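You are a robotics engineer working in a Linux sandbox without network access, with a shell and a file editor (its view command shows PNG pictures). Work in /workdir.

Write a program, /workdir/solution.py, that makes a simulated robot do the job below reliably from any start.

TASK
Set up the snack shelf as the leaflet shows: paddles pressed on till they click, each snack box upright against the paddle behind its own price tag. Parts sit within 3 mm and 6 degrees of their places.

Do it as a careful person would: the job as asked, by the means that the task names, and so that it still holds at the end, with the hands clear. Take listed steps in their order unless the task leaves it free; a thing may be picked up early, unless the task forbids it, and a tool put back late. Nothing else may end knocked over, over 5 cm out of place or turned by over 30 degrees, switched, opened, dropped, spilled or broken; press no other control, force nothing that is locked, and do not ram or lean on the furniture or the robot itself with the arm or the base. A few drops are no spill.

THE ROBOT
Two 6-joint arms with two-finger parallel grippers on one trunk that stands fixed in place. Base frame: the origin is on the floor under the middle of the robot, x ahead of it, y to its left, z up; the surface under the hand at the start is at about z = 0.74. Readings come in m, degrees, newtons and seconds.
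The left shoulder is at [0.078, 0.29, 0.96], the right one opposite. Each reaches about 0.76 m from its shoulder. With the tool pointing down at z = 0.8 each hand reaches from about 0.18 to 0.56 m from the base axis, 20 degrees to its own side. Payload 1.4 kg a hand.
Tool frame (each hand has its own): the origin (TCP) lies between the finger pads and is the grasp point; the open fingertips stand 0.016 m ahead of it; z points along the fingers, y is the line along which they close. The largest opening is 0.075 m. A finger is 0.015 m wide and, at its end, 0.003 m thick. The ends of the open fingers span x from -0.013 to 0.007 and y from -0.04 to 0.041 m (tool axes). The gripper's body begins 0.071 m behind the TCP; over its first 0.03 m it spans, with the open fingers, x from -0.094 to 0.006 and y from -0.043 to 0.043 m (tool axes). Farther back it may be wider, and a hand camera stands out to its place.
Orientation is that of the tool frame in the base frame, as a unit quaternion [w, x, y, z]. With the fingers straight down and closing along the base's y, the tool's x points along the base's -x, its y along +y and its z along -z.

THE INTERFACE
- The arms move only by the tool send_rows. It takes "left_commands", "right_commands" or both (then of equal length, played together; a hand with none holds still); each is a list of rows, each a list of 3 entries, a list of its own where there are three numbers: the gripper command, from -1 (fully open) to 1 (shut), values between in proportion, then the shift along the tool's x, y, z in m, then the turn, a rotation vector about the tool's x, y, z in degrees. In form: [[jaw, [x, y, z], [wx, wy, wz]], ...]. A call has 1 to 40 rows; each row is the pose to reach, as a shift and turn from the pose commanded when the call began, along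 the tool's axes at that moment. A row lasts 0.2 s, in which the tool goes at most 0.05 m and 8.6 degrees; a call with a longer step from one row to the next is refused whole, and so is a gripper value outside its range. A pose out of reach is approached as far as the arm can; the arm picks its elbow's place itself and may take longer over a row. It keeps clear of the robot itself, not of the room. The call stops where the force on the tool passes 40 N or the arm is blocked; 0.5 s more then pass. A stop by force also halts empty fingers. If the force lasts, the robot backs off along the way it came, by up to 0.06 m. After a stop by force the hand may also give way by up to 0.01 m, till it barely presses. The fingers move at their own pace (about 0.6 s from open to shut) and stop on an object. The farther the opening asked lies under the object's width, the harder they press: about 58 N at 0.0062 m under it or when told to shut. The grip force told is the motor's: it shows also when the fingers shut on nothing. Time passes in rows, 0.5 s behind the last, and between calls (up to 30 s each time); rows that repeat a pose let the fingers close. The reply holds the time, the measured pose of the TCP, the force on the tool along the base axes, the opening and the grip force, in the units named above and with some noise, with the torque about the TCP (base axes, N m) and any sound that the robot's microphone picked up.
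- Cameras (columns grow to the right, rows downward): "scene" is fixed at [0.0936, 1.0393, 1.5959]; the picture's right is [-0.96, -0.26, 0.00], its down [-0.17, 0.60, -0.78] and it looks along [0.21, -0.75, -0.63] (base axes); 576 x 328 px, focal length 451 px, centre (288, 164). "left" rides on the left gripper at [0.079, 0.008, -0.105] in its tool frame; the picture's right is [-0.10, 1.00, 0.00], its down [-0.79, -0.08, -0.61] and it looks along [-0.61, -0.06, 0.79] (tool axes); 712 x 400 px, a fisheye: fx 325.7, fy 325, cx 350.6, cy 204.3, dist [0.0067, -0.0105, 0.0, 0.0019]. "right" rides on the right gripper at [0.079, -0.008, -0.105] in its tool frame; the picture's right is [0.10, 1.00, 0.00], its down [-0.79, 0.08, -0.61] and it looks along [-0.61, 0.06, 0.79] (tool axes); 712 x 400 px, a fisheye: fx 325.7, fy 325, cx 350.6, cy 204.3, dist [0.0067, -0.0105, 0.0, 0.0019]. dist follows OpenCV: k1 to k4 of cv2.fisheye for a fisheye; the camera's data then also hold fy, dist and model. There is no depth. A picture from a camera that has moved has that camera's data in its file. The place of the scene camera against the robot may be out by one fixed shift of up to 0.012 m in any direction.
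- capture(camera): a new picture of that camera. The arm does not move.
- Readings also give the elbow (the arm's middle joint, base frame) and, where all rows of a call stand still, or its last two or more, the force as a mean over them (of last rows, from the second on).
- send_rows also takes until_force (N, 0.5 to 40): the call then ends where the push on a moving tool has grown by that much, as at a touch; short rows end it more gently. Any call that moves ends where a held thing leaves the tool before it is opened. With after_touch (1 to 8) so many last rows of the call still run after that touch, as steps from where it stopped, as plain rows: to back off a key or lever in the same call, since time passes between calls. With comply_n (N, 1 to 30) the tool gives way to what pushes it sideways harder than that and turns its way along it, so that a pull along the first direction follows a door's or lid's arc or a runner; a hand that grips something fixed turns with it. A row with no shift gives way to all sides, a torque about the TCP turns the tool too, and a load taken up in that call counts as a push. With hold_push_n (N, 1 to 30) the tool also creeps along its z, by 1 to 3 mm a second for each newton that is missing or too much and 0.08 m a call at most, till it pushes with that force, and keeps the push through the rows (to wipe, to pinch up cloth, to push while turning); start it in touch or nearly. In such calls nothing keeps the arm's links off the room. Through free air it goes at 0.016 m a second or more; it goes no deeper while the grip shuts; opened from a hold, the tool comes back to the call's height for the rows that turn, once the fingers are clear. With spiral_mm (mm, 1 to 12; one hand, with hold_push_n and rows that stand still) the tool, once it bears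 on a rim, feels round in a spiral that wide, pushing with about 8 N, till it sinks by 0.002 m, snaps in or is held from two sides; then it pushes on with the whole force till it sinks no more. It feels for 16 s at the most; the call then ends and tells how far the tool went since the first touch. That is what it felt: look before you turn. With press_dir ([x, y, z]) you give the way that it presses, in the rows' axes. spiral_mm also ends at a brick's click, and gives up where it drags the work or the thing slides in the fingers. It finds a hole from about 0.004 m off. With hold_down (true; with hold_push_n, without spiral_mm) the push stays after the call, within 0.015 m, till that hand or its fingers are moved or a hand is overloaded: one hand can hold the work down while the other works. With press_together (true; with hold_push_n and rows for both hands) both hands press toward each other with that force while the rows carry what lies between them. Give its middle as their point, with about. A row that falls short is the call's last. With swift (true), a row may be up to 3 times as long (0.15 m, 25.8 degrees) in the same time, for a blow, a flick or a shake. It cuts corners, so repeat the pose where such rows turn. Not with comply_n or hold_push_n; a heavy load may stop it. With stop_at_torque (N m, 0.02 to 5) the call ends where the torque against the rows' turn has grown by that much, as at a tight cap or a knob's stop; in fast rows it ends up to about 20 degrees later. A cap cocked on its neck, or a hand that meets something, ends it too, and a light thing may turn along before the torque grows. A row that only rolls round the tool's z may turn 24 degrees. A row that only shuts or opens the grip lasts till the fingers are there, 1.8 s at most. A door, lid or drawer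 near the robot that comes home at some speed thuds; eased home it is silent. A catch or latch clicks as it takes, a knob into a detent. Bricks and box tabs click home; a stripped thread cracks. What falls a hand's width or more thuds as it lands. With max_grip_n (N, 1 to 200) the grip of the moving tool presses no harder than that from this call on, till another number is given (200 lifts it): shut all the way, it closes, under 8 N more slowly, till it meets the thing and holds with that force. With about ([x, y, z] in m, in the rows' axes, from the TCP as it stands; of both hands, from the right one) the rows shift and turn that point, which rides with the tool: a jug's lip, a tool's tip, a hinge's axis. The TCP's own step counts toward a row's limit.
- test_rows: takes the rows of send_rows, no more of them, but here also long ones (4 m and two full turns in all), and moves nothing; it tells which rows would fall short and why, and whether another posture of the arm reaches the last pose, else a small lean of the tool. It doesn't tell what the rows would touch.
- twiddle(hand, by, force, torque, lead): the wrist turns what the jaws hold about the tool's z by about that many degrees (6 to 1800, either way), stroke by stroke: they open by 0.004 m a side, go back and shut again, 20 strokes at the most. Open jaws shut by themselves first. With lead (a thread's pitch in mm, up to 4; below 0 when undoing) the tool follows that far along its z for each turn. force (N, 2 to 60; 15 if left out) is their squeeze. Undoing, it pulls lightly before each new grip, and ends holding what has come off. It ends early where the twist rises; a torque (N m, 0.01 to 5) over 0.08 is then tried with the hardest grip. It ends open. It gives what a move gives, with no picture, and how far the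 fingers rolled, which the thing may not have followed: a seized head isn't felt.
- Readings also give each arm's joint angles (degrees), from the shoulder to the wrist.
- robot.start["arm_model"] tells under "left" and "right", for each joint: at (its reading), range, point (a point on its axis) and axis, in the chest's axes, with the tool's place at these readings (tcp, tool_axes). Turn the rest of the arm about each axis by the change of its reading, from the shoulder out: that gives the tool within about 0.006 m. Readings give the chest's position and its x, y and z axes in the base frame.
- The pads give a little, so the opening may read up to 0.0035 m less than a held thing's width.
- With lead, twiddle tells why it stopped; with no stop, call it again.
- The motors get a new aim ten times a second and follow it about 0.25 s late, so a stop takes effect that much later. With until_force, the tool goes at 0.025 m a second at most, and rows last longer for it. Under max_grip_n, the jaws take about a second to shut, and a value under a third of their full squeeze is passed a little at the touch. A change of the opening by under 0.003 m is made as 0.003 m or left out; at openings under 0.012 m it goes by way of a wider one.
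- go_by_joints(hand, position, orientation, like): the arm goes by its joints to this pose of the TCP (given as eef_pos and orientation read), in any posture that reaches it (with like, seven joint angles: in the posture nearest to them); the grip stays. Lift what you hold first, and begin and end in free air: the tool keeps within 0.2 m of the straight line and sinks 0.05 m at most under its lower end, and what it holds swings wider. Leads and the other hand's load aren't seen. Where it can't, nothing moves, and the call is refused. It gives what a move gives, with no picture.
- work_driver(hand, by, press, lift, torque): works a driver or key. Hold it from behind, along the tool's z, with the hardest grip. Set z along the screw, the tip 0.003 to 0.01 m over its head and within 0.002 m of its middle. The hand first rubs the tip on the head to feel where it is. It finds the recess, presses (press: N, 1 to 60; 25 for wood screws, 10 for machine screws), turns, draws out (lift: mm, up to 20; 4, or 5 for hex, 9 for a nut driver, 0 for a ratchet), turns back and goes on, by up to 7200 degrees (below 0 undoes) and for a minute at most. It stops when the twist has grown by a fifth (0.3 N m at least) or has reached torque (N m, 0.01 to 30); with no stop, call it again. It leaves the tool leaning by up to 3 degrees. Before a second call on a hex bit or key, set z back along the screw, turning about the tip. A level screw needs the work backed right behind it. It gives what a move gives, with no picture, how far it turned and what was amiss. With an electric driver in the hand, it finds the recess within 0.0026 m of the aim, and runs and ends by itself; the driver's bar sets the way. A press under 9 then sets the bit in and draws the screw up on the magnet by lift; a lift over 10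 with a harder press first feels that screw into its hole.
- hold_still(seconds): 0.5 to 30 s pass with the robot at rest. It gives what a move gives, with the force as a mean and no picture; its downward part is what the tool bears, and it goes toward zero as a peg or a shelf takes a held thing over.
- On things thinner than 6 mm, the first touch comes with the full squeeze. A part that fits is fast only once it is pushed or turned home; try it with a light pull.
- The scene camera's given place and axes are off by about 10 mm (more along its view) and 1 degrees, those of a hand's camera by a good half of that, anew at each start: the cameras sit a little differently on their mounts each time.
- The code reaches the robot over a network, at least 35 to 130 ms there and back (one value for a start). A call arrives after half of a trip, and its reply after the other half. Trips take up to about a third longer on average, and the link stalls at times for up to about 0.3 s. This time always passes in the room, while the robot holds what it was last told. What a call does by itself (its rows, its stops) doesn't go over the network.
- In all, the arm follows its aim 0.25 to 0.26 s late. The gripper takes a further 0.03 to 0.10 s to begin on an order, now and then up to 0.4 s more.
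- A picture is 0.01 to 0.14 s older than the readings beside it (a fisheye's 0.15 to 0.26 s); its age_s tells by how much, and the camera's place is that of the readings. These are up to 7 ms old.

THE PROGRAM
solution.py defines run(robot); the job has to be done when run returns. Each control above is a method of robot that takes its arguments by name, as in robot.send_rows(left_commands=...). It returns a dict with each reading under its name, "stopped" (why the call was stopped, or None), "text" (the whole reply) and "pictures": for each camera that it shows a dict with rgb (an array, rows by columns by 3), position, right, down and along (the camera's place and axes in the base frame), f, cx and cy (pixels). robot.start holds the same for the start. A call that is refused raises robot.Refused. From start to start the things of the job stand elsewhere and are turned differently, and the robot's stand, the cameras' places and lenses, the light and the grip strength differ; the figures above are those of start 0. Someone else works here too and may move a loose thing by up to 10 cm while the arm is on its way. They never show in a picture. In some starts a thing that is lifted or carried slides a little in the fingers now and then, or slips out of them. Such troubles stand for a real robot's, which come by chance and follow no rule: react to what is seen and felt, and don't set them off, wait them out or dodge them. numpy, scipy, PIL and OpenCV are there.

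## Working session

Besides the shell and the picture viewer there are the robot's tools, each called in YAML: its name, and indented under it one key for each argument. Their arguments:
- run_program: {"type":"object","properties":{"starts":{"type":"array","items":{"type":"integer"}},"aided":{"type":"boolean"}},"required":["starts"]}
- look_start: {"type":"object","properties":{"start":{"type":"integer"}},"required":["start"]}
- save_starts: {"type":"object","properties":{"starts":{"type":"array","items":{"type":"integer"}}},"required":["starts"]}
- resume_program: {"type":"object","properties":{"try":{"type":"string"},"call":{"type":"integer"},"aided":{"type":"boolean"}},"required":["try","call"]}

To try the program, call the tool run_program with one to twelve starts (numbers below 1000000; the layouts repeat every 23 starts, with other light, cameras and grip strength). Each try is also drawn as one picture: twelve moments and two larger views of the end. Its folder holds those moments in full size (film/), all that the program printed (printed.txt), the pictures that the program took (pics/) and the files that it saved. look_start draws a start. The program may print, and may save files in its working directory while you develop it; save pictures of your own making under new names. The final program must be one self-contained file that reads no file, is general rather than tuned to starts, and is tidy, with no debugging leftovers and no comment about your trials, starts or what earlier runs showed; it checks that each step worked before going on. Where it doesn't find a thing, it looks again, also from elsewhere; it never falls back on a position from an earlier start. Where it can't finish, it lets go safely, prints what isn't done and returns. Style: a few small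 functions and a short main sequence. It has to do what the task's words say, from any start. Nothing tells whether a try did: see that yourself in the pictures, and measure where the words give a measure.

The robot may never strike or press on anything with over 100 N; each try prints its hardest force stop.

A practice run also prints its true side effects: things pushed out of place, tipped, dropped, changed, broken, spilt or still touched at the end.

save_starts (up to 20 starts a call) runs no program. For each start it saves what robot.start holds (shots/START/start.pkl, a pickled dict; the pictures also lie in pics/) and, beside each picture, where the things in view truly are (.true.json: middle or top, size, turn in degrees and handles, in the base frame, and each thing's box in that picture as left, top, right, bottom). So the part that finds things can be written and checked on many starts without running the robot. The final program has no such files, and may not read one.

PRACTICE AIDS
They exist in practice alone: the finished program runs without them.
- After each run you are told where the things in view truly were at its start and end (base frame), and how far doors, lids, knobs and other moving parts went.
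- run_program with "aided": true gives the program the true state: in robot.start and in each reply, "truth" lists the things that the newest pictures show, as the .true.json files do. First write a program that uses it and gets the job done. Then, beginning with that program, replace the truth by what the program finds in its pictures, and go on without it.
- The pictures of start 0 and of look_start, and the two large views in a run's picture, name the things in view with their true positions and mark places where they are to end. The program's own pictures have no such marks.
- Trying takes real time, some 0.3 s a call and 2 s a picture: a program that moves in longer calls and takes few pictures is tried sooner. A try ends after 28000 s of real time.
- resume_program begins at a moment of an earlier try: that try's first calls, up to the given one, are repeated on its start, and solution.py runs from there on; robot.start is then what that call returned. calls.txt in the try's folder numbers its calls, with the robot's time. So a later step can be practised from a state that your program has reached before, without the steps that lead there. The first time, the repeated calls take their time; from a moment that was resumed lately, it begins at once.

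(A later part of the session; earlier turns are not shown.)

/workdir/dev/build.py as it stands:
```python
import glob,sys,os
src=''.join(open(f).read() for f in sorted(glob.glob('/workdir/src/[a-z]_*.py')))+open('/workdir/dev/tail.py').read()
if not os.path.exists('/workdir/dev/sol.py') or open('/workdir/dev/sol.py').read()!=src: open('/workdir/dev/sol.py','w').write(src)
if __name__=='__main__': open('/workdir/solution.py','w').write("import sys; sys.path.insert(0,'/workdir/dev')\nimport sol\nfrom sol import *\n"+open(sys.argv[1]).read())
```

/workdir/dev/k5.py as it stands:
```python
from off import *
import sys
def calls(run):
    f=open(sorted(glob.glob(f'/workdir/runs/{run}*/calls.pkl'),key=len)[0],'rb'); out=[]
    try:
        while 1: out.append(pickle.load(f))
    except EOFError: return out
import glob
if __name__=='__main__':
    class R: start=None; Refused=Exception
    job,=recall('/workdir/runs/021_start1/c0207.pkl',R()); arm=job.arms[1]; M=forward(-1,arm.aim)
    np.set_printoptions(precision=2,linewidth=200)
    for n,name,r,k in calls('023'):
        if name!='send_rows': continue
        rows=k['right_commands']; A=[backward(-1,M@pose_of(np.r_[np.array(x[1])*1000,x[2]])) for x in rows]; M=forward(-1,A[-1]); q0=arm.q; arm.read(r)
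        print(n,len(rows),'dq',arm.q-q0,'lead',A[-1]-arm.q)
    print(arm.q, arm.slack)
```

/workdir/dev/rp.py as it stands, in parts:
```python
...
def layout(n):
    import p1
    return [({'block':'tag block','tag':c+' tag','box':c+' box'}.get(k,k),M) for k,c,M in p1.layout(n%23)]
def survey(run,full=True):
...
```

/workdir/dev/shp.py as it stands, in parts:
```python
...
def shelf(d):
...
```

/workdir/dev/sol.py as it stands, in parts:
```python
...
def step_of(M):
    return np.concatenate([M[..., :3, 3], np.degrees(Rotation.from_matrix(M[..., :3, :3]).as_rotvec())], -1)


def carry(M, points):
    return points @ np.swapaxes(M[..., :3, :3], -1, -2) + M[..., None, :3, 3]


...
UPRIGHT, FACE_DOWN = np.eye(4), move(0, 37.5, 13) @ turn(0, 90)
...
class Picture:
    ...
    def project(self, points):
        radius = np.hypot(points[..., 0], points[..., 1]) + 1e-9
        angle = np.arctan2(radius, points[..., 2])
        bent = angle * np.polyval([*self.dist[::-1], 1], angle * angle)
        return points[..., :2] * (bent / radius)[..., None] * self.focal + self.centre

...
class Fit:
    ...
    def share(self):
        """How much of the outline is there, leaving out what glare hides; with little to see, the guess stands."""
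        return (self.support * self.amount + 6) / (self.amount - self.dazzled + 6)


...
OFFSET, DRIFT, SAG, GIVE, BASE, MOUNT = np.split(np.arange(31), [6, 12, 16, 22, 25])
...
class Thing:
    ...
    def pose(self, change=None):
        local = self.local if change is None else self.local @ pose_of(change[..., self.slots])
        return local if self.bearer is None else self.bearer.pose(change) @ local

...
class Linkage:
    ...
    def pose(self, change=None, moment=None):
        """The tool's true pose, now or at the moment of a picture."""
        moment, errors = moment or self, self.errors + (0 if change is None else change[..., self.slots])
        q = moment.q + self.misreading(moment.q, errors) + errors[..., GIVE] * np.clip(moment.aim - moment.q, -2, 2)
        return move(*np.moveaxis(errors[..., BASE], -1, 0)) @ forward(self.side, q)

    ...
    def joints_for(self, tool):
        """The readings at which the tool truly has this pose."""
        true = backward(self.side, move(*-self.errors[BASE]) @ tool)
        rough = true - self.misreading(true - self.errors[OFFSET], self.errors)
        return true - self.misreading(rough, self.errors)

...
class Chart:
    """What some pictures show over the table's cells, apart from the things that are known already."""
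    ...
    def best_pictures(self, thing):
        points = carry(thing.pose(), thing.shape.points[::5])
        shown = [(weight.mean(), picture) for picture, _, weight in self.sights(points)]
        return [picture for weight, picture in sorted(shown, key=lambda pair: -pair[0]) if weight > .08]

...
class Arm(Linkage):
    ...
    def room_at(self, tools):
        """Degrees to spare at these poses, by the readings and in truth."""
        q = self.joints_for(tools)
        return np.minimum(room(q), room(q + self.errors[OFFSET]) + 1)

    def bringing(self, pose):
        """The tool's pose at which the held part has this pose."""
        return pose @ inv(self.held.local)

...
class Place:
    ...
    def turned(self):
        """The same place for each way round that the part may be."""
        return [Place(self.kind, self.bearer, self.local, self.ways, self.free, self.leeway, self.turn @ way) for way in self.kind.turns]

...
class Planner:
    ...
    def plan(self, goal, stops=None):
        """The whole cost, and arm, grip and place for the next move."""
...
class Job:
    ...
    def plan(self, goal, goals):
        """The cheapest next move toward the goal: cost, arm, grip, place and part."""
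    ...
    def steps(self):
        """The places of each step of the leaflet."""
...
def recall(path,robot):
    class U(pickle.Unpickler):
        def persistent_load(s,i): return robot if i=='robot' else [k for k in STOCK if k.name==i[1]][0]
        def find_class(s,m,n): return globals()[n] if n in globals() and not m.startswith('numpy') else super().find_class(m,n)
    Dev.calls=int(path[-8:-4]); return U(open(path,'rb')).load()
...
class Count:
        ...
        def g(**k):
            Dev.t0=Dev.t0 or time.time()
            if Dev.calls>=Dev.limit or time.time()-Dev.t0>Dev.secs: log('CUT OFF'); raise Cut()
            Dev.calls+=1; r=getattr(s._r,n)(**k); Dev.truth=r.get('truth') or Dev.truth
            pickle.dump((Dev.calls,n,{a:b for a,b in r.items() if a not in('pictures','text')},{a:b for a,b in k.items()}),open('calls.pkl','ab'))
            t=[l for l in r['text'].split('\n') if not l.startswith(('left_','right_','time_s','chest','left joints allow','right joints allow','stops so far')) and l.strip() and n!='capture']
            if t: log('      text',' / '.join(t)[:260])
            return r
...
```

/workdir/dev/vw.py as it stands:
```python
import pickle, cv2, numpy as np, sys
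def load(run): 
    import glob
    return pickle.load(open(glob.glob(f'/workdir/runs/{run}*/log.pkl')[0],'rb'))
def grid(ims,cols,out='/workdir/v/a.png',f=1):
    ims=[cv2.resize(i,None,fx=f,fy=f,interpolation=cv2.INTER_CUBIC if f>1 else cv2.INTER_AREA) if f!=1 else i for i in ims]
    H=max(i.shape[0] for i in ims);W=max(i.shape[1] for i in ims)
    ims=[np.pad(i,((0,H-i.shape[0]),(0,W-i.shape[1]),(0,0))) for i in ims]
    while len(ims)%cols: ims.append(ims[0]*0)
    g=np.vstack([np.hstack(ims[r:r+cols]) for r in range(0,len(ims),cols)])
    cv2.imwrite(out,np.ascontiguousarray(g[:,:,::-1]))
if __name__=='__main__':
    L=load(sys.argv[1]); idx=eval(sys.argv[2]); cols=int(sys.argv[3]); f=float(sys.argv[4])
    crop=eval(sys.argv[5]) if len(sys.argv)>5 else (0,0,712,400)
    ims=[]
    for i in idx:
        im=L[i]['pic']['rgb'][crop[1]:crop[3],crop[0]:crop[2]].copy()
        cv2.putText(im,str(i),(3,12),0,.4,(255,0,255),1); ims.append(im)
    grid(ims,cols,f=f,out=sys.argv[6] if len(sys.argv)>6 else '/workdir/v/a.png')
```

```bash
cd /workdir && ./sm 032 | cut -c1-1100; dev/py ev.py 032
```

```text
032_start25 | 44:trL42hhhh 59>s | 75:trL42hhh 87>s | 99:trL42h 107>s | 118:trL42hh 128>s 
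    | 142:paR54h 151>s* | 166:paR54h 174>s* | 191:paR33h 199>ssss 231>ssss 263>ssss 295>ssss 327>ssss 359>ssss 391>ssss 424>ssss 456>ssss 488>ssss 520>ssss 552>ssss 584>ssss 616>s | 627:paR54h 635>s* 
    | 652:diR3hh 662>s | 675:diR3h 683>s <702 miss [ 0.2  0.9 -1.8  1.1  0.1 -0.2]> 
    | 703:yTR50hh 713>s | 724:rTR50h 732>s | 745:gTR50h 753>s 
    | 768:gBR36h 776>s | 789:gBR66hh 799>s | 810:rBL66h 819>ss | 837:yBL66hh 847>s 
    end863
032_start28 | 44:trL42hhhh 59>s | 70:trR42h 79>s | 91:trL42h 100>s | 110:trR42h 119>s | 130:trL9(16)h 139>s | 150:trR42 !!153:MISSING track LOOK153 | 173:trR42h 181>s 
    | 195:paR54h 203>s* | 219:paR54h 227>ss* | 249:paR54hhhh 263>s | 273:paR54h 281>s* 
    | 298:diR3h 306> 311> 316> 321> 326> 331> 336> 341>s | 353:diR3hhh 365>s 
    | 384:yTR4h 392>s | 405:gTR50h 413>s | 426:rTR50h 434>s 
    | 451:yBL66h 460>ss | 479:rBL66h 487>s | 501:gBR36h 510>s 
    end525
032_start32 <33 miss [-0.4  1.6 -3.2  1.1  0.5 -0.3]> | 44:trL42(28)h 53>s | 64:trR9(21)h 73>s | 86:trR42hhh 98>s | 111:trL42h | 119:trL42hhh 131>s | 141:trR42hh 152>s 
    | 169:paR4hh 179>s* | 197:paR33(20)h 205>s | 216:paR33h 224>s | 234:paR54h 242>s* | 258:paR24(21)hhh 270>s | 281:paR33hh 291>s | 301:paR54h 309>s* 
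    | 329:diR3h 337>s | 350:diR3h 358>s 
    | 376:gTR4h 384>s | 395:rTR50h 403>s | 414:yTR50h 422>s <438 miss [ 0.2  1.1 -2.9  2.3  0.1  0. ]> 
    | 439:gBR36h 447> <450 miss [-0.6 -1.6  0.2 -2.5  1.8 -0.9]>s 453>s | 464:gBL66hh 475> <476 miss [ 0.3  1.6 -2.8  1.6  0.4 -0.1]> <479 miss [ 0.2  0.1  1.9 -0.1  0.6  0.1]> <480 miss [-0.1  2.8 -1.4  0.3 -0.9  0.4]> 480> <484 miss [ 0.2 -0.7  1.8  0.4  0.5 -0.1]> 485> 490> 495>s | 505:gBR36hhh 518> <521 miss [-0.9 -0.8 -1.8 -0.8  2.1 -1.5]>s 524>s | 535:gBL66hh 546> <549 miss [-0.1  2.1 -0.3 -0.2 -1.1  0.4]> 551> <555 miss [ 0.1  0.6  2.2 -1.5 -1.1 -0. ]> 556> 561> 566> 571> <574 miss [-0.  -0.   2.7 -1.   0.  -0.2]> <575 miss [ 0.1  1.4 -2.4  1.7 -0.2 -0.2]> 576> <580 miss [-0.2  0.2  2.4 -1.6 -0.1 -0.1]> 581> 586> <591 miss [-0.1 -0.2  2.6 -1.7 -0.2  0.2]> 591>s | 601:gBR36(17)hh 612>s | 623:gBR36(17)hh 633>ss UNDONE3 end655
032_start34 <10 miss [-0.1  1.  -1.9  0.8 -0.1 -0.1]> | 44:trL42hhh 57>s | 67:trR42hh 78> <79 miss [-0.4  2.6  1.8 -1.5 -0.5 -0.5]> <81 stopped in row 10 (right hand): the force on the tool passed its > 83>ssss 119>ssss 151>sss | 177:trR42h 185> <186 miss [ 0.4  2.8 -1.4  2.3 -0.3 -0.2]>s | 201:trR42hhhh 215> <216 stopped in row 1 (right hand): the held thing left the tool; the > !!219:MISSING track LOOK219 | 245:trR42 <246 miss [ 0.5  1.  -2.2  1.2  0.1  0.3]>hhhh 259>s | 273:trL42(12)h 282>s | 292:trR42h 301>s 
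    | 317:paR54 <318 miss [-0.3  2.3 -4.   1.3 -0.3  0.6]>h 325>s | 336:paR54h 344>s* | 362:paR54h 370>s* | 386:paR54h 394>s | 404:paR54hh 414>s* !!432:MISSING paddle LOOK432 <447 miss [ 0.2 -0.2  0.  -5.7 -0.  -0.1]> -paddle <476 miss [-0.3  1.  -2.2  1.3  0.1  0.1]> <497 miss [-0.1  0.7 -1.9  0.8  0.2  0.3]> | 500:paL54 <502 miss [-0.3  0.8 -1.9  1.   0.1 -0.2]> !!503:MISSING paddle LOOK503 -paddle -paddle LOOK550 -paddle LOOK592 | 634:paL54 !!637:MISSING paddle LOOK637 -paddle -paddle LOOK682 -paddle UNDONE1 end725
032_start35 | 44:trL42(13)h 53> <56 miss [ 0.1 -0.   1.9 -0.7  0.6  0.1]>s <65 miss [-0.   1.  -1.9  1.7  0.5 -0.2]>s | 77:trL42h 85> <86 reach> <90 reach> 92>s | 102:trR42hh 113>s | 125:trL42hh <133 miss [-0.1  0.5  2.2 -0.6 -0.   0.1]>hh 140>s | 151:trR42h 160>s 
    | 175:paR4h 183>s* | 198:paR4hh 208>s* | 225:paR24(21)h 233>s | 243:paR33 !!245:MISSING paddle LOOK245 | 261:paR33h 269>s | 279:paR54h 287>s* 
    | 307:diR3(21)hh 317>s LOOK332 LOOK374 LOOK416 UNDONE1 end459
032_start38 -rack | 44:trR42h 52>s | 66:trL42h 75>s | 87:trL42hh 97>s <111 miss [ 0.2  1.  -2.5  0.7  0.1  0.1]> 
    | 112:paR54h 121>s* | 138:paR33(23)h 146>s | 157:paR54h <162 miss [-0.   0.2 -2.   0.8 -0.   0.2]>hhh 171>s* | 185:paL33(12)h 194>s | 204:paL54h 212>s* <233 miss [ 0.3 -0.8  2.5 -0.4  0.1  0. ]> 
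    | 234:diR3hh 245>s | 261:diR3h 269>s 
    | 287:yTR50hhh 299>s | 313:rTR50h 321>s | 333:gTR50h 341>s <356 miss [-0.1  0.5 -1.8  0.8 -0.1  0.1]> 
    | 359:gBR66h 367>s | 380:rBL66h 389>ss | 410:yBL66h 418>s | 433:gBR66hhh 446>s <457 miss [ 0.1 -0.8  2.1 -1.7  0.  -0. ]> 
    end461
032_start41 -paddle -paddle -paddle LOOK44 -paddle -paddle -paddle | 86:trL42hhhh 101>s | 115:trL42hh 125>s | 138:trL42hh 148>s 
    LOOK162 <169 miss [ 0.  -1.7  2.9 -1.4  0.1  0.1]> <190 miss [ 0.2  1.5 -5.5  1.9  0.1  0.3]> -paddle -paddle -paddle LOOK203 -paddle -paddle -paddle LOOK245 -paddle -paddle -paddle UNDONE3 end288
032_start25 14 yelbox(1.2 0.3 -0.5 0 0) redbox(-0.8 -0.3 -0.5 1 0) grebox(0.2 0.1 -0.5 1 0)
032_start28 14 yelbox(0.9 -0.3 -0.5 0 0) redbox(-0.3 -0.3 -0.5 0 0) grebox(0.7 0.3 -0.5 0 0)
032_start32 14 yelbox(82.6 391.4 -26.5 -85 0) redbox(54.4 421.1 -26.5 85 0) grebox(-3.2 -0.3 -0.5 0 0)
032_start34 14 landiv(-106.1 126.1 -8.5 -84 0) landiv(-111.1 169.8 -8.5 -84 0) yeltag(149.8 362.3 -14.0 -72 0) yelbox(164.0 -439.9 -26.5 29 0) redtag(128.7 384.4 -14.0 -72 0) redbox(5.0 -470.0 -26.5 -83 0) gretag(3.7 373.3 -14.0 -72 0) grebox(-144.5 252.9 -26.5 -71 0)
032_start35 14 landiv(-43.7 -151.7 -8.5 79 0) yeltag(-83.9 -155.8 -14.0 82 0) yelbox(97.3 384.8 -26.5 83 0) redtag(-245.6 -145.9 -14.0 82 0) redbox(81.7 389.6 -26.5 -6 0) gretag(-299.7 -150.8 -14.0 82 0) grebox(-270.3 -393.0 -26.5 27 0)
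032_start38 14 yelbox(-0.9 -0.6 -0.5 -1 0) redbox(-0.7 -0.6 -0.5 0 0) grebox(0.6 0.4 -0.5 0 0)
032_start41 13 landiv(167.6 -4.1 -8.5 -28 0) landiv(207.4 -23.9 -8.5 -28 0) yeltag(311.9 -142.4 -14.0 -18 0) yelbox(-308.2 -122.2 -26.5 67 0) redbox(-374.2 32.3 -26.5 -38 0) gretag(120.3 -176.4 -14.0 -18 0) grebox(320.7 -321.5 -26.5 38 0) puspad(276.6 -75.5 -50.5 -21 90) puspad(228.8 -181.8 -26.5 -36 0) puspad(368.8 -195.7 -50.5 -23 90)
```

```bash
cd /workdir && grep -n "paddle" runs/032_start41/log.txt | head -60 | cut -c1-110; ls runs/032_start41/pics | head -50 | tr '\n' ' '
```

```text
119:[44]     paddle [ 376. -380.    0.] -80 0.5 0.22
120:[44]     paddle [ 548.  -106.7   -0. ] 171 0.4 0.43
121:[44]     paddle [ 388. -392.    0.] 0 0.43 0.15
122:[44]     paddle [ 844. -140.    0.] -90 0.37 0.36
123:[44]     paddle [ 520.7 -202.2   -0. ] -111 0.36 0.34
124:[44]     paddle [ 380. -404.    0.] -80 0.43 0.26
125:[44]     paddle [160. 204.   0.] 90 0.34 0.39
126:[44]     paddle [ 576. -140.    0.] 0 0.38 0.25
127:[44]     paddle [528.  24.   0.] 20 0.33 0.42
128:[44]     paddle [ 840. -116.    0.] -80 0.35 0.39
129:[44]     paddle [812. -28.   0.] 90 0.31 0.24
130:[44]     paddle [ 573.3 -111.7   -0. ] 171 0.38 0.41
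131:[44]     paddle [ 391.2 -380.8   13. ] 20 0.55 0.17
132:[44]     paddle [ 410.5 -448.9   13. ] -170 0.53 0.19
133:[44]     paddle [ 595.9 -204.2   13. ] 88 0.46 0.51
134:[44]     paddle [ 499.1 -221.5   13. ] 80 0.42 0.22
135:[44]     paddle [ 559.2 -367.2   13. ] 160 0.41 0.26
136:[44]     paddle [ 371.5 -393.2   13. ] 60 0.5 0.11
137:[44]     paddle [ 638.5 -163.1   13. ] -10 0.45 0.3
138:[44]     paddle [ 499.9 -240.7   13. ] 140 0.42 0.2
139:[44]     paddle [ 564.8 -151.2   13. ] -160 0.37 0.36
140:[44]     paddle [ 367.1 -402.5   13. ] 100 0.49 0.17
141:[44]     paddle [ 595.9 -232.7   13. ] 140 0.44 0.31
142:[44]     paddle [ 516.8 -128.8   13. ] 110 0.36 0.36
143:[44]     paddle [ 376. -380.    0.] -80 0.5 0.22
144:[44]     paddle [ 548.  -106.7   -0. ] 171 0.4 0.43
145:[44]     paddle [ 388. -392.    0.] 0 0.43 0.15
146:[44]     paddle [ 844. -140.    0.] -90 0.37 0.36
147:[44]     paddle [ 520.7 -202.2   -0. ] -111 0.36 0.34
148:[44]     paddle [ 380. -404.    0.] -80 0.43 0.26
149:[44]     paddle [160. 204.   0.] 90 0.34 0.39
150:[44]     paddle [ 576. -140.    0.] 0 0.38 0.25
151:[44]     paddle [528.  24.   0.] 20 0.33 0.42
152:[44]     paddle [ 840. -116.    0.] -80 0.35 0.39
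153:[44]     paddle [812. -28.   0.] 90 0.31 0.24
154:[44]     paddle [ 573.3 -111.7   -0. ] 171 0.38 0.41
155:[44]     paddle [ 384. -400.    0.] -120 0.42 0.17
156:[44]     paddle [728.  16.   0.] -50 0.29 0.37
157:[44]     paddle [531.5  10.6  -0. ] -161 0.32 0.31
158:[44]     paddle [160. 228.   0.] 90 0.31 0.31
159:[44]     paddle [304. 468.   0.] -30 0.28 0.31
160:[44]     paddle [832. -28.   0.] -90 0.31 0.26
161:[44]     paddle [ 388. -412.    0.] 180 0.42 0.09
162:[44]     paddle [ 580. -140.    0.] -140 0.35 0.32
163:[44]     paddle [ 180. -224.    0.] -90 0.25 0.33
164:[44]     paddle [276. 644.   0.] 180 0.25 0.17
165:[44]     paddle [ 848. -164.    0.] -90 0.3 0.26
166:[44]     paddle [ 388. -400.    0.] -40 0.41 0.14
167:[44]     paddle [728.6  20.5  -0. ] 167 0.26 0.41
168:[44]     paddle [180. 212.   0.] -90 0.28 0.31
169:[44]     paddle [504.  16.   0.] 20 0.27 0.41
170:[44]     paddle [ 180. -252.    0.] -90 0.24 0.32
171:[44]     paddle [ 584. -144.    0.] 70 0.33 0.26
172:[44]     paddle [326.3 437.6   0. ] -91 0.24 0.37
173:[44]     paddle [ 372. -380.    0.] 140 0.4 0.27
174:[44]     paddle [ 824. -140.    0.] 90 0.29 0.28
175:[44]     paddle [812. -52.   0.] 90 0.29 0.29
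176:[44]     paddle [ 512. -228.    0.] -160 0.23 0.25
177:[44]     paddle [714.8  50.1  -0. ] -30 0.24 0.47
178:[44]     paddle [159.8 179.9   0. ] 90 0.27 0.34
000_left.json 000_left.png 000_right.json 000_right.png 000_scene.json 000_scene.png 006_left.json 006_left.png 008_left.json 008_left.png 011_left.json 011_left.png 013_left.json 013_left.png 015_left.json 015_left.png 018_left.json 018_left.png 020_left.json 020_left.png 023_left.json 023_left.png 025_left.json 025_left.png 027_left.json 027_left.png 031_right.json 031_right.png 033_right.json 033_right.png 036_right.json 036_right.png 038_right.json 038_right.png 040_right.json 040_right.png 043_right.json 043_right.png 045_right.json 045_right.png 048_right.json 048_right.png 050_right.json 050_right.png 052_right.json 052_right.png 056_left.json 056_left.png 058_left.json 058_left.png 
```

View /workdir/runs/032_start41/film.png

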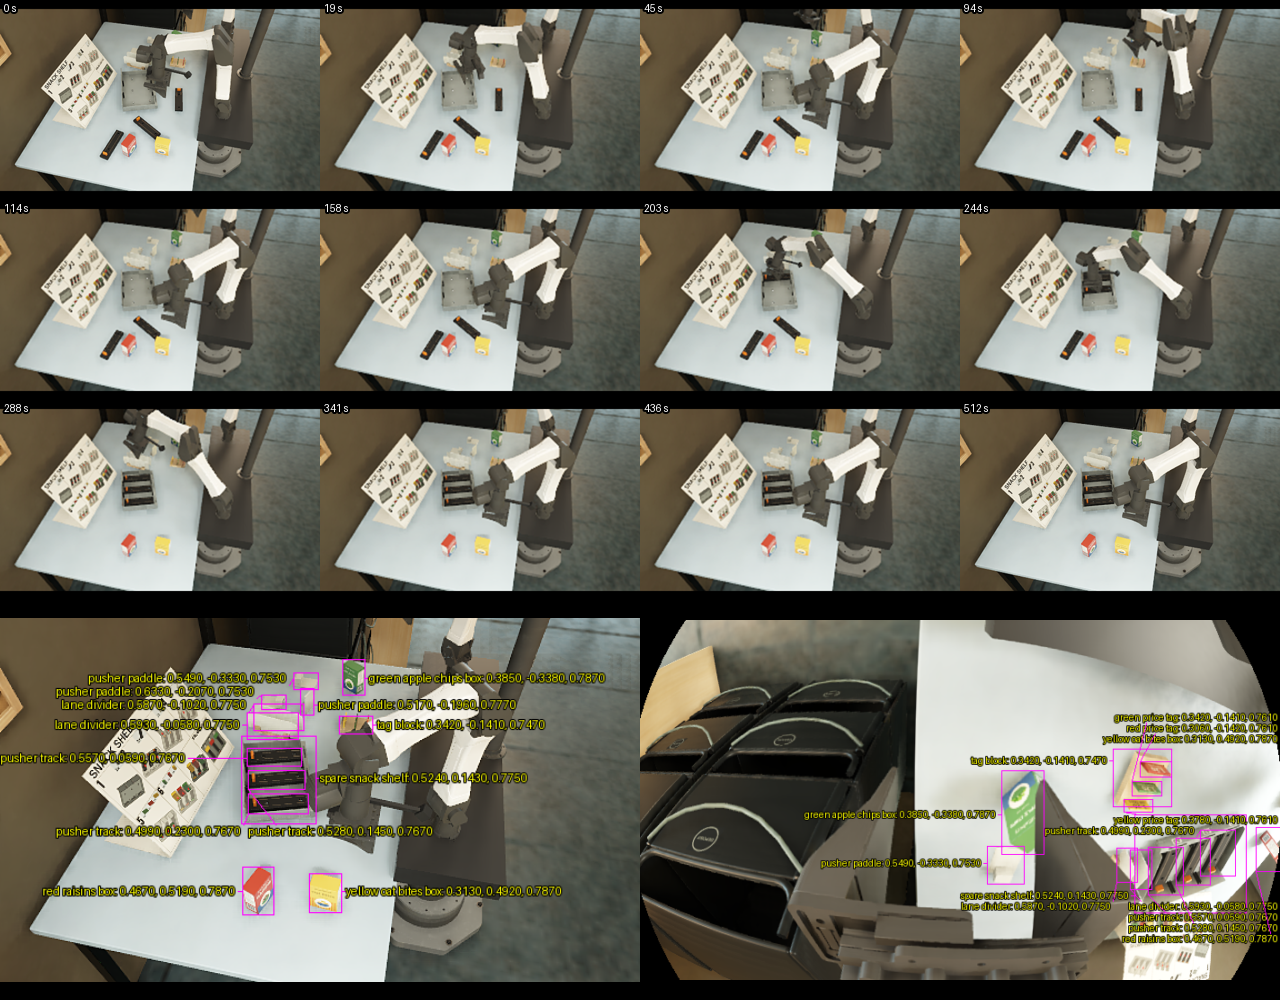

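```bash
cd /workdir && python3 - <<'E'
import cv2,glob,numpy as np
f=[f'runs/032_start41/pics/{n:03}_right.png' for n in (33,36,38,43,45,48)]
I=[cv2.imread(x) for x in f]
cv2.imwrite('v/a.png',np.vstack([np.hstack(I[i:i+2]) for i in (0,2,4)]))
print(I[3][150:160,330:340].mean((0,1)))
E
grep -E "STOCK|ERR" runs/032_start41/log.txt | head -22 | cut -c1-150
```

```text
[182.24 206.32 214.04]
[44] STOCK shelf [528.1 144.8   0. ] -71 [128.  89.]
[44] STOCK leaflet [710.8 241.2   0. ] -94 [105.  85.]
[44] STOCK yellow box [317.  494.7  -0. ] -3 [122.  90.]
[44] STOCK red box [471.9 523.5   0. ] 71 [124.  85.]
[44] STOCK green box [ 390.8 -337.9   -0. ] 148 [122.  85.]
[44] STOCK track [291. 160.  -0.] -171 [134.  96.]
[44] STOCK track [561.2 512.5   0. ] -11 [132.  95.]
[44] STOCK track [421.6 381.    0. ] -121 [128.  96.]
[44] STOCK tag block [ 344.4 -141.     0. ] 91 [126.  91.]
[44] STOCK yellow tag [ 380.2 -144.3    4. ] 90 [108.  72.]
[44] STOCK red tag [ 309.7 -141.7    4. ] 90 [106.  79.]
[44] STOCK green tag [ 345.3 -140.4    4. ] 91 [104.  76.]
[44] STOCK divider [595.  -56.7   4. ] 81 [113.  78.]
[44] STOCK divider [ 588.4 -100.     4. ] 81 [110.  80.]
[44] STOCK rack [593.4 -78.8   0. ] 81 [91. 78.]
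[44] STOCK paddle MISSING
[44] STOCK paddle MISSING
[44] STOCK paddle MISSING
[44] ERR [ 0.6  0.1  0.9 -1.2  2.5 -1. ] [ 0.  -0.3  0.6  0.9] [-0.3  0.  -0.  -0.1 -0.1 -0.2] [-3.8 -3.1  0.8] [ 0.2 -3.7  1.6 -0.4 -0.7 -0. ]
[44] ERR [ 0.2 -0.7  1.  -2.7 -0.3 -1.3] [ 0.  -0.2  0.7  1.1] [-0.4  0.1 -0.1 -0.1 -0.1 -0.1] [-6.2 -0.3 -0.4] [ -8.3  -2.6 -10.9  -0.7   0.4   0.2]
[86] STOCK shelf [528.  144.5  -0. ] -71 [128.  89.]
[86] STOCK leaflet [711.4 241.8   0. ] -94 [105.  85.]
```

View /workdir/v/a.png

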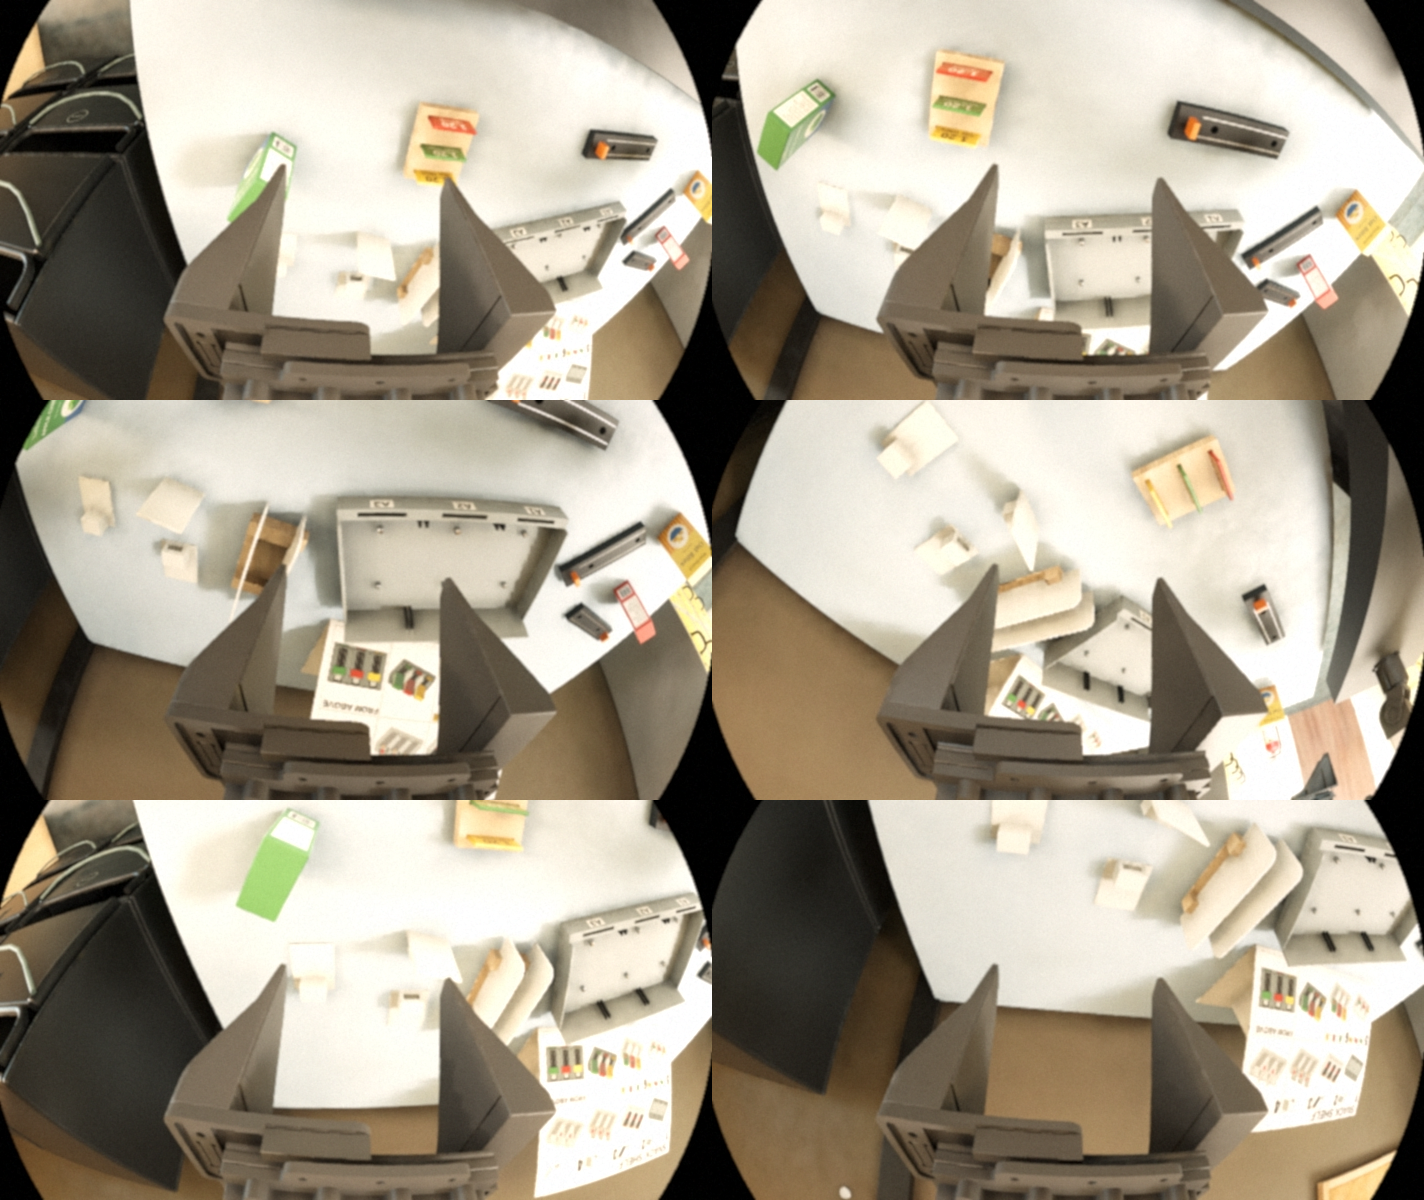

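```bash
cd /workdir && cat > /tmp/t.py <<'E'
from rp import *
r,job,P=survey('032_start41'); tr=layout(r.n); w=job.world
G=job.shelf.pose()@inv([M for k,M in tr if k=='shelf'][0])
ch=Chart(P,w.things); ims=[]
print([a.table_colour for a in job.arms])
for t,M in zip(job.stock[PADDLE],[G@M for k,M in tr if k=='paddle']):
    t.known=True; t.put(None,M,ON_TABLE*[3,3,0,0,0,3]+.1); row=[]
    for p in ch.best_pictures(t)[:4]:
        F=w.fit(p,t,3); print(P.index(p),round(F.support,2),round(F.amount),round(F.dazzled),round(F.share(),2),round(F.surprise,1),step_of(inv(F.guess)@F.pose))
        c=p.project(carry(F.pose,t.shape.points)).mean(0).astype(int)
        im=cv2.resize(p.rgb,None,fx=4,fy=4,interpolation=cv2.INTER_CUBIC)
        if F.amount:
            for u,m in zip(p.project(carry(F.pose,F.edge[0])),F.matched): cv2.circle(im,tuple(np.round((u+.5)*4).astype(int).tolist()),1,(0,200,0) if m else (255,0,0),-1)
        im=cv2.copyMakeBorder(im,400,400,400,400,0); row.append(im[c[1]*4+220:c[1]*4+580,c[0]*4+220:c[0]*4+580])
    ims.append(np.hstack(row))
cv2.imwrite('/workdir/v/a.png',np.vstack(ims)[:,:,::-1])
E
dev/py /tmp/t.py
```

```text
[array([5.3, 5.3, 5.3], dtype=float32), array([5.5, 5.5, 5.5], dtype=float32)]
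17 0.67 71 0 0.69 0.3 [ 0.3 -0.2 -0.8  0.   0.4 -0. ]
14 0.68 71 0 0.71 0.4 [ 1.4 -0.1  0.6 -0.  -0.1  0. ]
15 0.6 61 0 0.64 1.0 [ 0.3  0.6  2.6 -0.1  2.  -0. ]
16 0.3 57 13 0.47 0.7 [ 0.8  0.6  2.2 -0.1 -0.1  0. ]
15 0.45 56 0 0.5 0.6 [-0.5  2.2  0.3  0.1  0.   0.6]
13 0.85 47 0 0.87 0.3 [ 0.  -0.4 -0.3 -0.   0.   0.5]
16 0.42 44 5 0.54 0.7 [0.2 2.3 0.3 0.1 0.  0.6]
17 0.42 46 0 0.49 0.2 [ 0.  -0.7 -0.  -0.  -0.  -0. ]
15 0.71 71 0 0.73 1.0 [-0.7  0.4 -4.   0.1  1.  -0. ]
18 0.39 65 37 0.93 1.1 [ 0.3 -0.1  2.7 -0.   2.6  0. ]
16 0.45 59 0 0.5 0.8 [ 0.2  0.6 -2.7  0.1  0.7  0. ]
17 0.9 49 0 0.91 0.4 [-1.2 -0.3 -0.3 -0.   0.4 -0. ]
```

View /workdir/v/a.png

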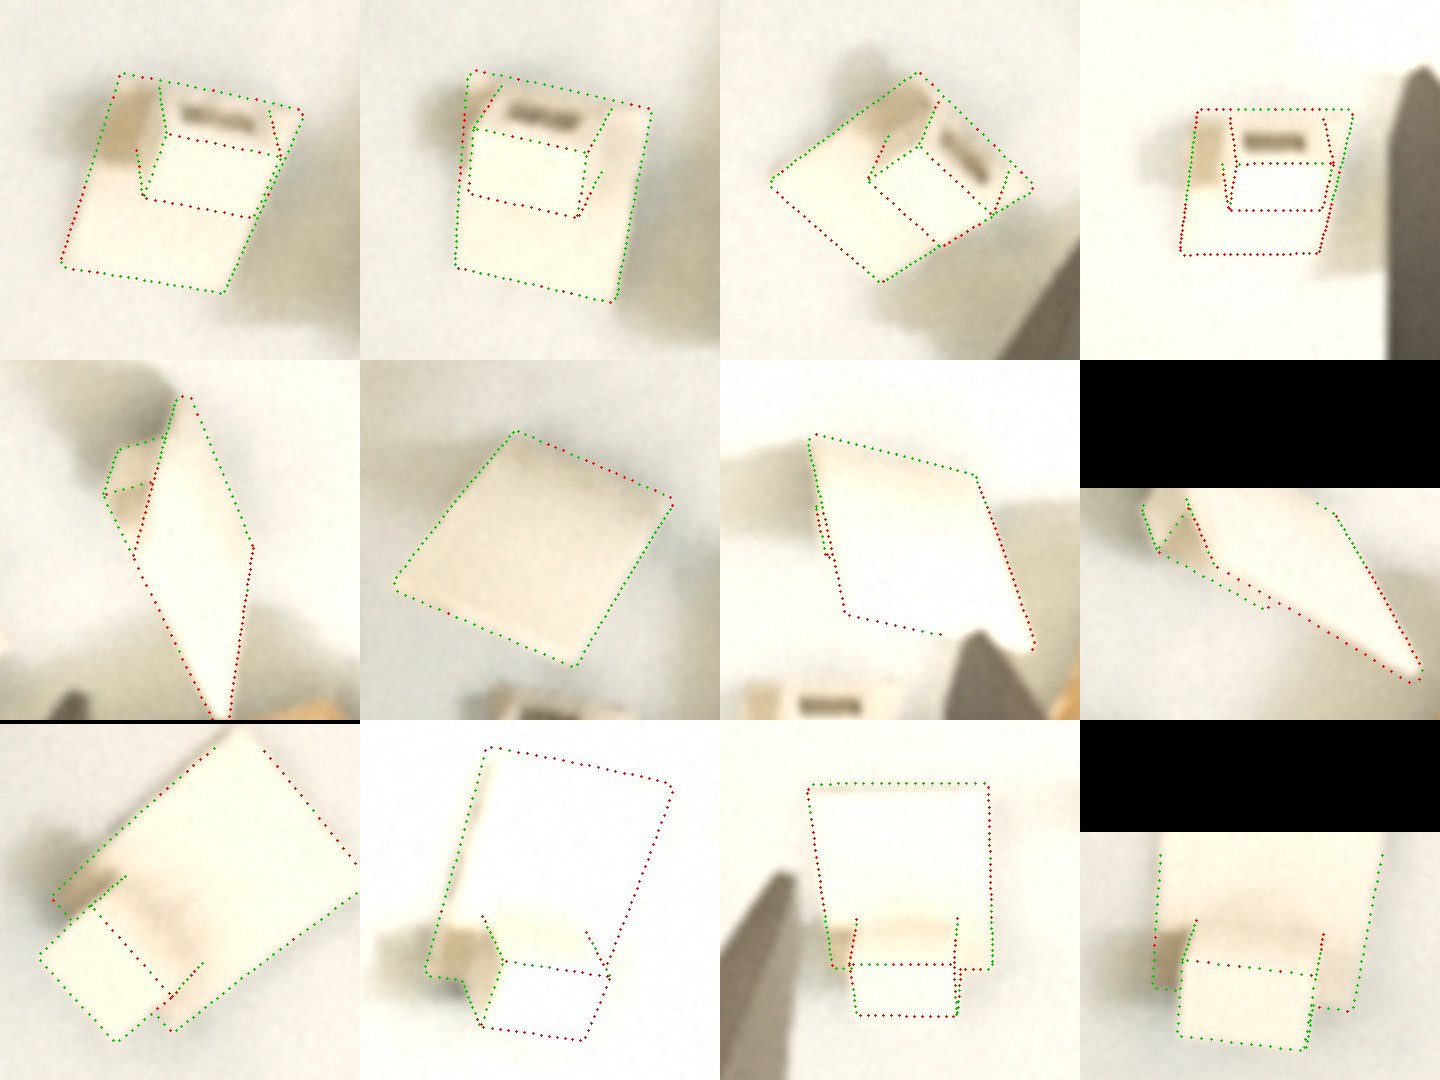

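```bash
cd /workdir && ./lg 032_start25 191 232 "moved|CHECK" | cut -c1-130 | head -60; echo; ./lg 032_start28 298 318 "CHECK" | cut -c1-130 | head -60
```

```text
[191] fit shelf 0.76 n168 s1.0
[191] fit track 1.00 n15 s0.7
[191] fit paddle 0.96 n100 s2.4
[191] released [0.3 0.2 0.5 0. 0.1 0.1]
[191] PLAN paddle 11.8 right 33 to [ 240. -120. 0.]
[193] fit yellow tag 1.00 n20 s2.5
[193] fit green tag 0.00 n0 s0.0
[193] fit paddle 0.80 n75 s1.5
[195] fit yellow tag 1.00 n25 s0.3
[195] fit green tag 0.92 n12 s0.4
[195] fit paddle 0.85 n112 s1.2
[195] hover miss [ 2.6 -1.4 -0.4 0.3 0. 0.1]
[197] grip [ 0. 0.5 -1.5 -0.5 -0.2 -0.1] 31.2 51.9
[199] fit yellow tag 0.85 n20 s2.0
[199] fit green tag 0.00 n0 s0.0
[199] fit paddle 0.76 n82 s0.5
[199] PLAN paddle 9.5 right False to [ 240. -120. 0.]
[201] fit shelf 0.72 n344 s2.5
[201] fit divider 0.93 n65 s1.5
[201] WIDE paddle 0.8 0.93 12.81 0.85 [ 0.1 -0.9 3. -0.7 -0.1 0.1]
[201] fit paddle 0.93 n83 s0.9
[203] fit shelf 0.86 n308 s2.2
[203] fit divider 0.84 n40 s0.7
[203] fit paddle 0.87 n85 s0.4
[204] sunk 0 [ 1.3 0.4 7. -0.3 -0.3 0.7] 7.18
[205] sunk 1 [ 3.2 4.2 6.8 0.2 -0.2 0.3] 6.9
[206] fit shelf 0.80 n318 s1.3
[206] fit divider 0.95 n36 s0.8
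[206] fit paddle 0.88 n84 s0.3
[206] seen [ 3.2 4.4 6.4 0.2 -0.2 0.3] [3.3 4.6 6.5]
[209] fit shelf 0.76 n339 s2.1
[209] fit divider 0.98 n61 s1.1
[209] fit paddle 0.92 n84 s0.2
[211] fit shelf 0.86 n298 s1.0
[211] fit divider 0.93 n42 s0.8
[211] fit paddle 0.86 n83 s0.2
[212] sunk 0 [-0.7 -1.8 6.3 -0.6 -0.1 0. ] 6.52
[213] sunk 1 [ 0.3 1.9 6.3 0.3 0.1 -0. ] 6.42
[214] fit shelf 0.81 n304 s0.6
[214] fit divider 1.00 n38 s0.8
[214] fit paddle 0.90 n84 s0.2
[214] seen [ 0.4 2.2 6.1 0.4 0.1 -0. ] [0.4 2.2 6.2]
[217] fit shelf 0.76 n344 s1.2
[217] fit divider 0.98 n62 s0.7
[217] fit paddle 0.90 n83 s0.2
[219] fit shelf 0.83 n277 s0.9
[219] fit divider 0.94 n43 s0.6
[219] fit paddle 0.89 n84 s0.1
[220] sunk 0 [-2.6 -3.8 6.6 -1. 0.1 -0.1] 6.92
[221] sunk 1 [-0.6 -0.3 6.4 -0.1 0.3 -0. ] 6.55
[222] fit shelf 0.87 n289 s0.6
[222] fit divider 0.98 n41 s0.7
[222] fit paddle 0.89 n84 s0.2
[222] seen [-0.6 -0.1 6.1 -0. 0.3 -0. ] [0.6 0.1 6.3]
[225] fit shelf 0.85 n339 s1.3
[225] fit divider 1.00 n62 s0.6
[225] fit paddle 0.88 n83 s0.2
[227] fit shelf 0.88 n278 s0.6
[227] fit divider 0.94 n43 s0.6
[227] fit paddle 0.88 n84 s0.1

[298] fit track 0.98 n119 s1.2
[298] fit track 0.99 n206 s2.1
[298] fit shelf 0.87 n166 s1.2
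[298] fit paddle 1.00 n26 s1.5
[298] fit paddle 0.00 n0 s0.0
[298] fit paddle 0.97 n50 s1.0
[298] INSPECT [0.2 0.2 0.6] [0.4 0.4 0. ] [ 0.3 0.1 -0.7]
[298] STEP DONE 0 97.45
[298] PLAN divider 0.0 right 3 to [458.7 -86.7 11.9]
[299] moved [-3.7 -4.4 3.8 -2.7 -4.1 -2.3] [-1. 1. 1. -1. -1. -1.] 53.36 [-1.0, 0.6, 2.4]
[300] fit shelf 0.87 n279 s1.1
[300] fit divider 1.00 n82 s1.2
[300] fit divider 1.00 n93 s0.9
[301] moved [-0.1 0.1 -7.4 6. 1.8 -0.6] [ 1. 1. 1. -1. 1. 1.] 58.09 [0.5, -0.8, 2.3]
[302] fit shelf 0.85 n275 s1.0
[302] fit divider 1.00 n82 s1.1
[302] fit divider 1.00 n100 s0.9
[302] hover miss [-1.2 -1.1 -3.1 0. -0.2 0.1]
[303] moved [-0.3 -0. -5. 3.7 0.7 2.4] [ 1. 1. 1. -1. 1. 1.] 61.28 [1.1, -0.6, 2.8]
[304] grip [ 0.9 0.2 2. -0.1 0.1 -0.3] 2.1 52.2
[305] moved [-0.4 4.8 4.2 -5.3 -0. -0.9] [ 1. -1. -1. 1. 1. 1.] 58.12 [0.6, -0.8, -4.1]
[306] fit shelf 0.83 n277 s0.7
[306] fit divider 1.00 n97 s1.0
[306] fit divider 1.00 n62 s0.4
[306] PLAN divider 0.0 right False to [458.4 -86.6 11.9]
[307] moved [ 6.4 -12.9 1.8 0.4 0.5 -1.9] [ 1. -1. 1. 1. 1. -1.] 42.63 [3.1, 2.7, 1.2]
[308] fit track 0.97 n256 s1.4
[308] fit track 0.98 n256 s0.6
[308] fit shelf 0.89 n286 s3.2
[308] fit divider 0.98 n61 s0.5
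[309] moved [ 1.3 -1.7 4. -3.2 -1.5 -1. ] [-1. -1. 1. -1. 1. -1.] 42.12 [10.2, 8.1, 2.3]
[309] above [-9.6 -6.8 -1. -1.2 2. 0.1]
[310] moved [ 1.1 -1.7 7.9 -7. -2.2 0.3] [-1. -1. 1. -1. 1. -1.] 42.12 [11.1, 9.1, 1.6]
[310] above [-9.4 -7. -2.9 -1.2 1.9 -0. ]
[311] moved [ 0.4 -0.8 -0.2 -3.4 -1. -0.7] [-1. -1. 1. -1. 1. -1.] 42.12 [9.4, 6.7, 2.3]
[311] above [-11.6 -6.8 0. -1.3 2.3 -0. ]
[311] PLAN divider 7.5 right False to [459. -86.4 12. ]
[312] moved [ 0.2 -0.9 -0.2 -3.3 -1. -0.7] [-1. -1. 1. -1. 1. -1.] 42.12 [9.9, 6.9, 1.3]
[313] fit track 0.98 n249 s1.7
[313] fit track 0.98 n262 s0.8
[313] fit shelf 0.90 n286 s3.2
[313] fit divider 0.94 n61 s0.4
[314] moved [ 2.1 -1.7 3.8 -3.1 1.4 -0.3] [-1. -1. 1. -1. 1. -1.] 41.81 [9.8, 8.1, 1.5]
[314] above [-10.8 -7. -0.8 -1. 2.3 0.1]
[315] moved [ 2.5 -1.6 5.8 -4.4 1.5 3.1] [-1. -1. 1. -1. 1. -1.] 41.81 [9.8, 7.8, 1.7]
[315] above [-10.1 -7.1 -1.8 -1. 2.2 -0.2]
[316] moved [ 0.1 -0.2 7.2 -5.4 -2.7 0.6] [-1. -1. 1. -1. 1. -1.] 41.81 [8.2, 7.8, 0.9]
[316] above [-9.9 -6.6 -3.8 -1.3 1.9 -0.2]
[316] PLAN divider 15.0 right False to [459.4 -86.4 12. ]
[317] moved [-0.5 1.2 4.1 -3.6 -1.5 -0.3] [-1. -1. -1. 1. 1. -1.] 41.81 [0.1, 1.8, -3.5]
[318] fit track 0.97 n260 s1.5
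[318] fit track 0.96 n264 s0.9
[318] fit shelf 0.89 n287 s3.0
[318] fit divider 0.97 n61 s0.3
```

```bash
cd /workdir && cat lg; cat > /tmp/t.py <<'E'
from off import *
from k5 import calls
job,=recall('/workdir/runs/032_start28/c0311.pkl',None)
a=job.arms[1]; print(a.q,a.aim,a.errors[OFFSET]); g=job.steps()[2]
c,arm,j,pl,t=job.plan(g[0] if job.plan(g[0],g)[0]<job.plan(g[1],g)[0] else g[1],g)
for pl in g:
  for pl in pl.turned():
    hi,lo,legs=pl.ways[0]
    if a.room_at(a.bringing(pl.pose()))>0:
      for s in hi,lo,UPRIGHT: print(a.joints_for(a.bringing(pl.pose(s))),a.room_at(a.bringing(pl.pose(s))))
job,=recall('/workdir/runs/032_start25/c0231.pkl',None)
a=job.arms[1]; print(a.q,a.aim,a.errors[OFFSET],step_of(a.pose()),step_of(a.held.local))
for c in calls('032_start25'):
    if 200<=c[0]<=214:
        r=c[2]; print(c[0],c[1][:4],r.get('right_wrist_force'),np.array(r.get('right_eef_pos',[0]))*1000,[(np.array(x['centre'])*1000,x['tilt']) for x in r.get('truth') or [] if 'paddle' in x['name'] and x['centre'][0]<.33])
E
dev/py /tmp/t.py; ./lg 032_start28 336 345 "CHECK|fit" | cut -c1-130 | head -30
```

```text
#!/bin/bash
# lg RUN [from] [to] [exclude]
d=$(ls -d /workdir/runs/$1* | head -1)
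awk -v a=${2:-0} -v b=${3:-99999} '{n=substr($1,2)+0; if(n>=a&&n<=b) print}' $d/log.txt | grep -v '^\[[0-9]*\]     [a-z]* *[a-z]* *\[' | grep -Ev "${4:-CHECKP}" | sed 's/array(//g; s/, \[\])//; s/  */ /g' | cut -c1-200
[ 35.1  57.1  42.1  81.1  92.8 -67.1] [ 34.8  55.7  42.8  80.5  93.9 -67.9] [ 0.7 -1.   1.1 -1.9 -0.4  4.4]
[ 35.2  57.2  42.1  83.7  92.7 -66.9] -3.7249933962803397
[ 34.1  55.6  52.9  74.5  92.8 -68. ] 5.490182996715248
[ 32.6  55.2  62.6  63.9  90.1 -69.5] 16.12675735114481
[ 24.7  44.5  64.3  73.5  93.  102.6] 6.471523418326214
[ 23.5  45.2  71.   66.1  93.  101.4] 8.225681620741568
[21.7 47.2 77.7 56.5 90.1 99.6] 10.01195136544986
[ 40.9  34.9  81.7  67.   92.6 -61.2] 13.017838763125454
[ 39.7  35.9  88.   59.5  92.6 -62.4] 20.478576242094945
[ 38.   37.6  94.8  49.4  90.1 -64.1] 30.63697414575821
[ 28.7  24.9  96.   61.8  93.  106.6] 2.974476176315818
[ 27.3  26.8 101.4  54.4  93.  105.2] 4.422256301740191
[ 25.1  30.4 107.2  44.   90.1 103. ] 6.5923704530934515
[ 59.5  52.   93.4  67.1 106.6 -24.9] [ 59.4  50.3  94.1  68.4 106.1 -25.6] [ 1.  -0.6  0.7  0.2 -0.1  0.4] [ 241.3 -107.7   41.4  106.2 -106.6   34.5] [   0.3    0.    16.3 -105.7  106.   -35.3]
200 send [-1.2, 0.1, 2.8] [ 243.3 -111.1  783.8] [(array([ 244., -121.,  806.]), 2)]
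201 capt None [0] [(array([ 244., -121.,  806.]), 2)]
202 send [1.9, 0.7, 3.3] [ 248.3 -109.   760.5] [(array([ 250., -121.,  782.]), 1)]
203 capt None [0] [(array([ 250., -121.,  782.]), 1)]
204 send [1.0, 1.3, 8.4] [ 247.6 -108.9  759.9] [(array([ 250., -121.,  783.]), 1)]
205 send [3.0, 10.3, 7.9] [ 250.6 -106.3  759.9] [(array([ 252., -118.,  782.]), 1)]
206 capt None [0] [(array([ 252., -118.,  782.]), 1)]
207 send [1.9, 6.0, -4.6] [ 251.1 -106.3  782.4] [(array([ 251., -118.,  804.]), 1)]
208 send [2.5, 6.7, -4.5] [ 248.3 -111.   782.8] [(array([ 249., -122.,  804.]), 1)]
209 capt None [0] [(array([ 249., -122.,  804.]), 1)]
210 send [1.7, 1.7, 3.7] [ 246.6 -111.   760.6] [(array([ 248., -124.,  782.]), 1)]
211 capt None [0] [(array([ 248., -124.,  782.]), 1)]
212 send [-3.0, -6.8, 7.6] [ 245.8 -110.4  759.7] [(array([ 248., -123.,  782.]), 1)]
213 send [2.5, 7.8, 8.7] [ 247.9 -108.6  759.8] [(array([ 249., -120.,  782.]), 1)]
214 capt None [0] [(array([ 249., -120.,  782.]), 1)]
[336] moved [ 1.2 2.3 -6. 1.1 2.5 -0.1] [-1. -1. 1. -1. 1. -1.] 40.87 [10.0, 7.3, 1.5]
[336] above [-15.4 -8. 0.1 -1.3 3. -0. ]
[336] PLAN divider 45.0 right False to [460.3 -86.3 12. ]
[337] moved [ 1.1 2.3 -6. 1.1 2.7 -0.1] [-1. -1. 1. -1. 1. -1.] 40.86 [9.0, 8.1, 1.9]
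[339] moved [ 0.5 -0.8 11.6 -11. 1.2 1.6] [-1. -1. 1. -1. 1. -1.] 40.67 [11.4, 8.7, 0.7]
[339] above [-14.8 -7.9 -5.1 -1.4 2.9 -0.3]
[340] moved [ 0.9 3.2 6.4 -5.8 2.2 0.8] [-1. -1. 1. -1. 1. -1.] 40.66 [11.2, 8.9, 0.8]
[340] above [-13.9 -7.4 -6. -1.1 2.6 -0.1]
[341] moved [-1.3 3.3 7.5 -4.6 -0.5 0.7] [-1. -1. 1. -1. 1. -1.] 40.66 [3.7, 3.3, -1.4]
[341] above [-13.1 -6.1 -6.8 -1.2 2.3 -0.3]
[341] PLAN divider 51.1 right False to [371.4 -99.7 12.1]
[342] moved [ 2. 1.5 -1.7 -0.9 5. 3.9] [ 1. 1. 1. -1. 1. 1.] 81.03 [0.9, -0.7, 2.1]
[344] moved [ 1.1 2.8 0.6 0.5 0.8 -2.5] [-1. 1. 1. -1. 1. -1.] 87.42 [-1.5, 0.7, 2.7]
```

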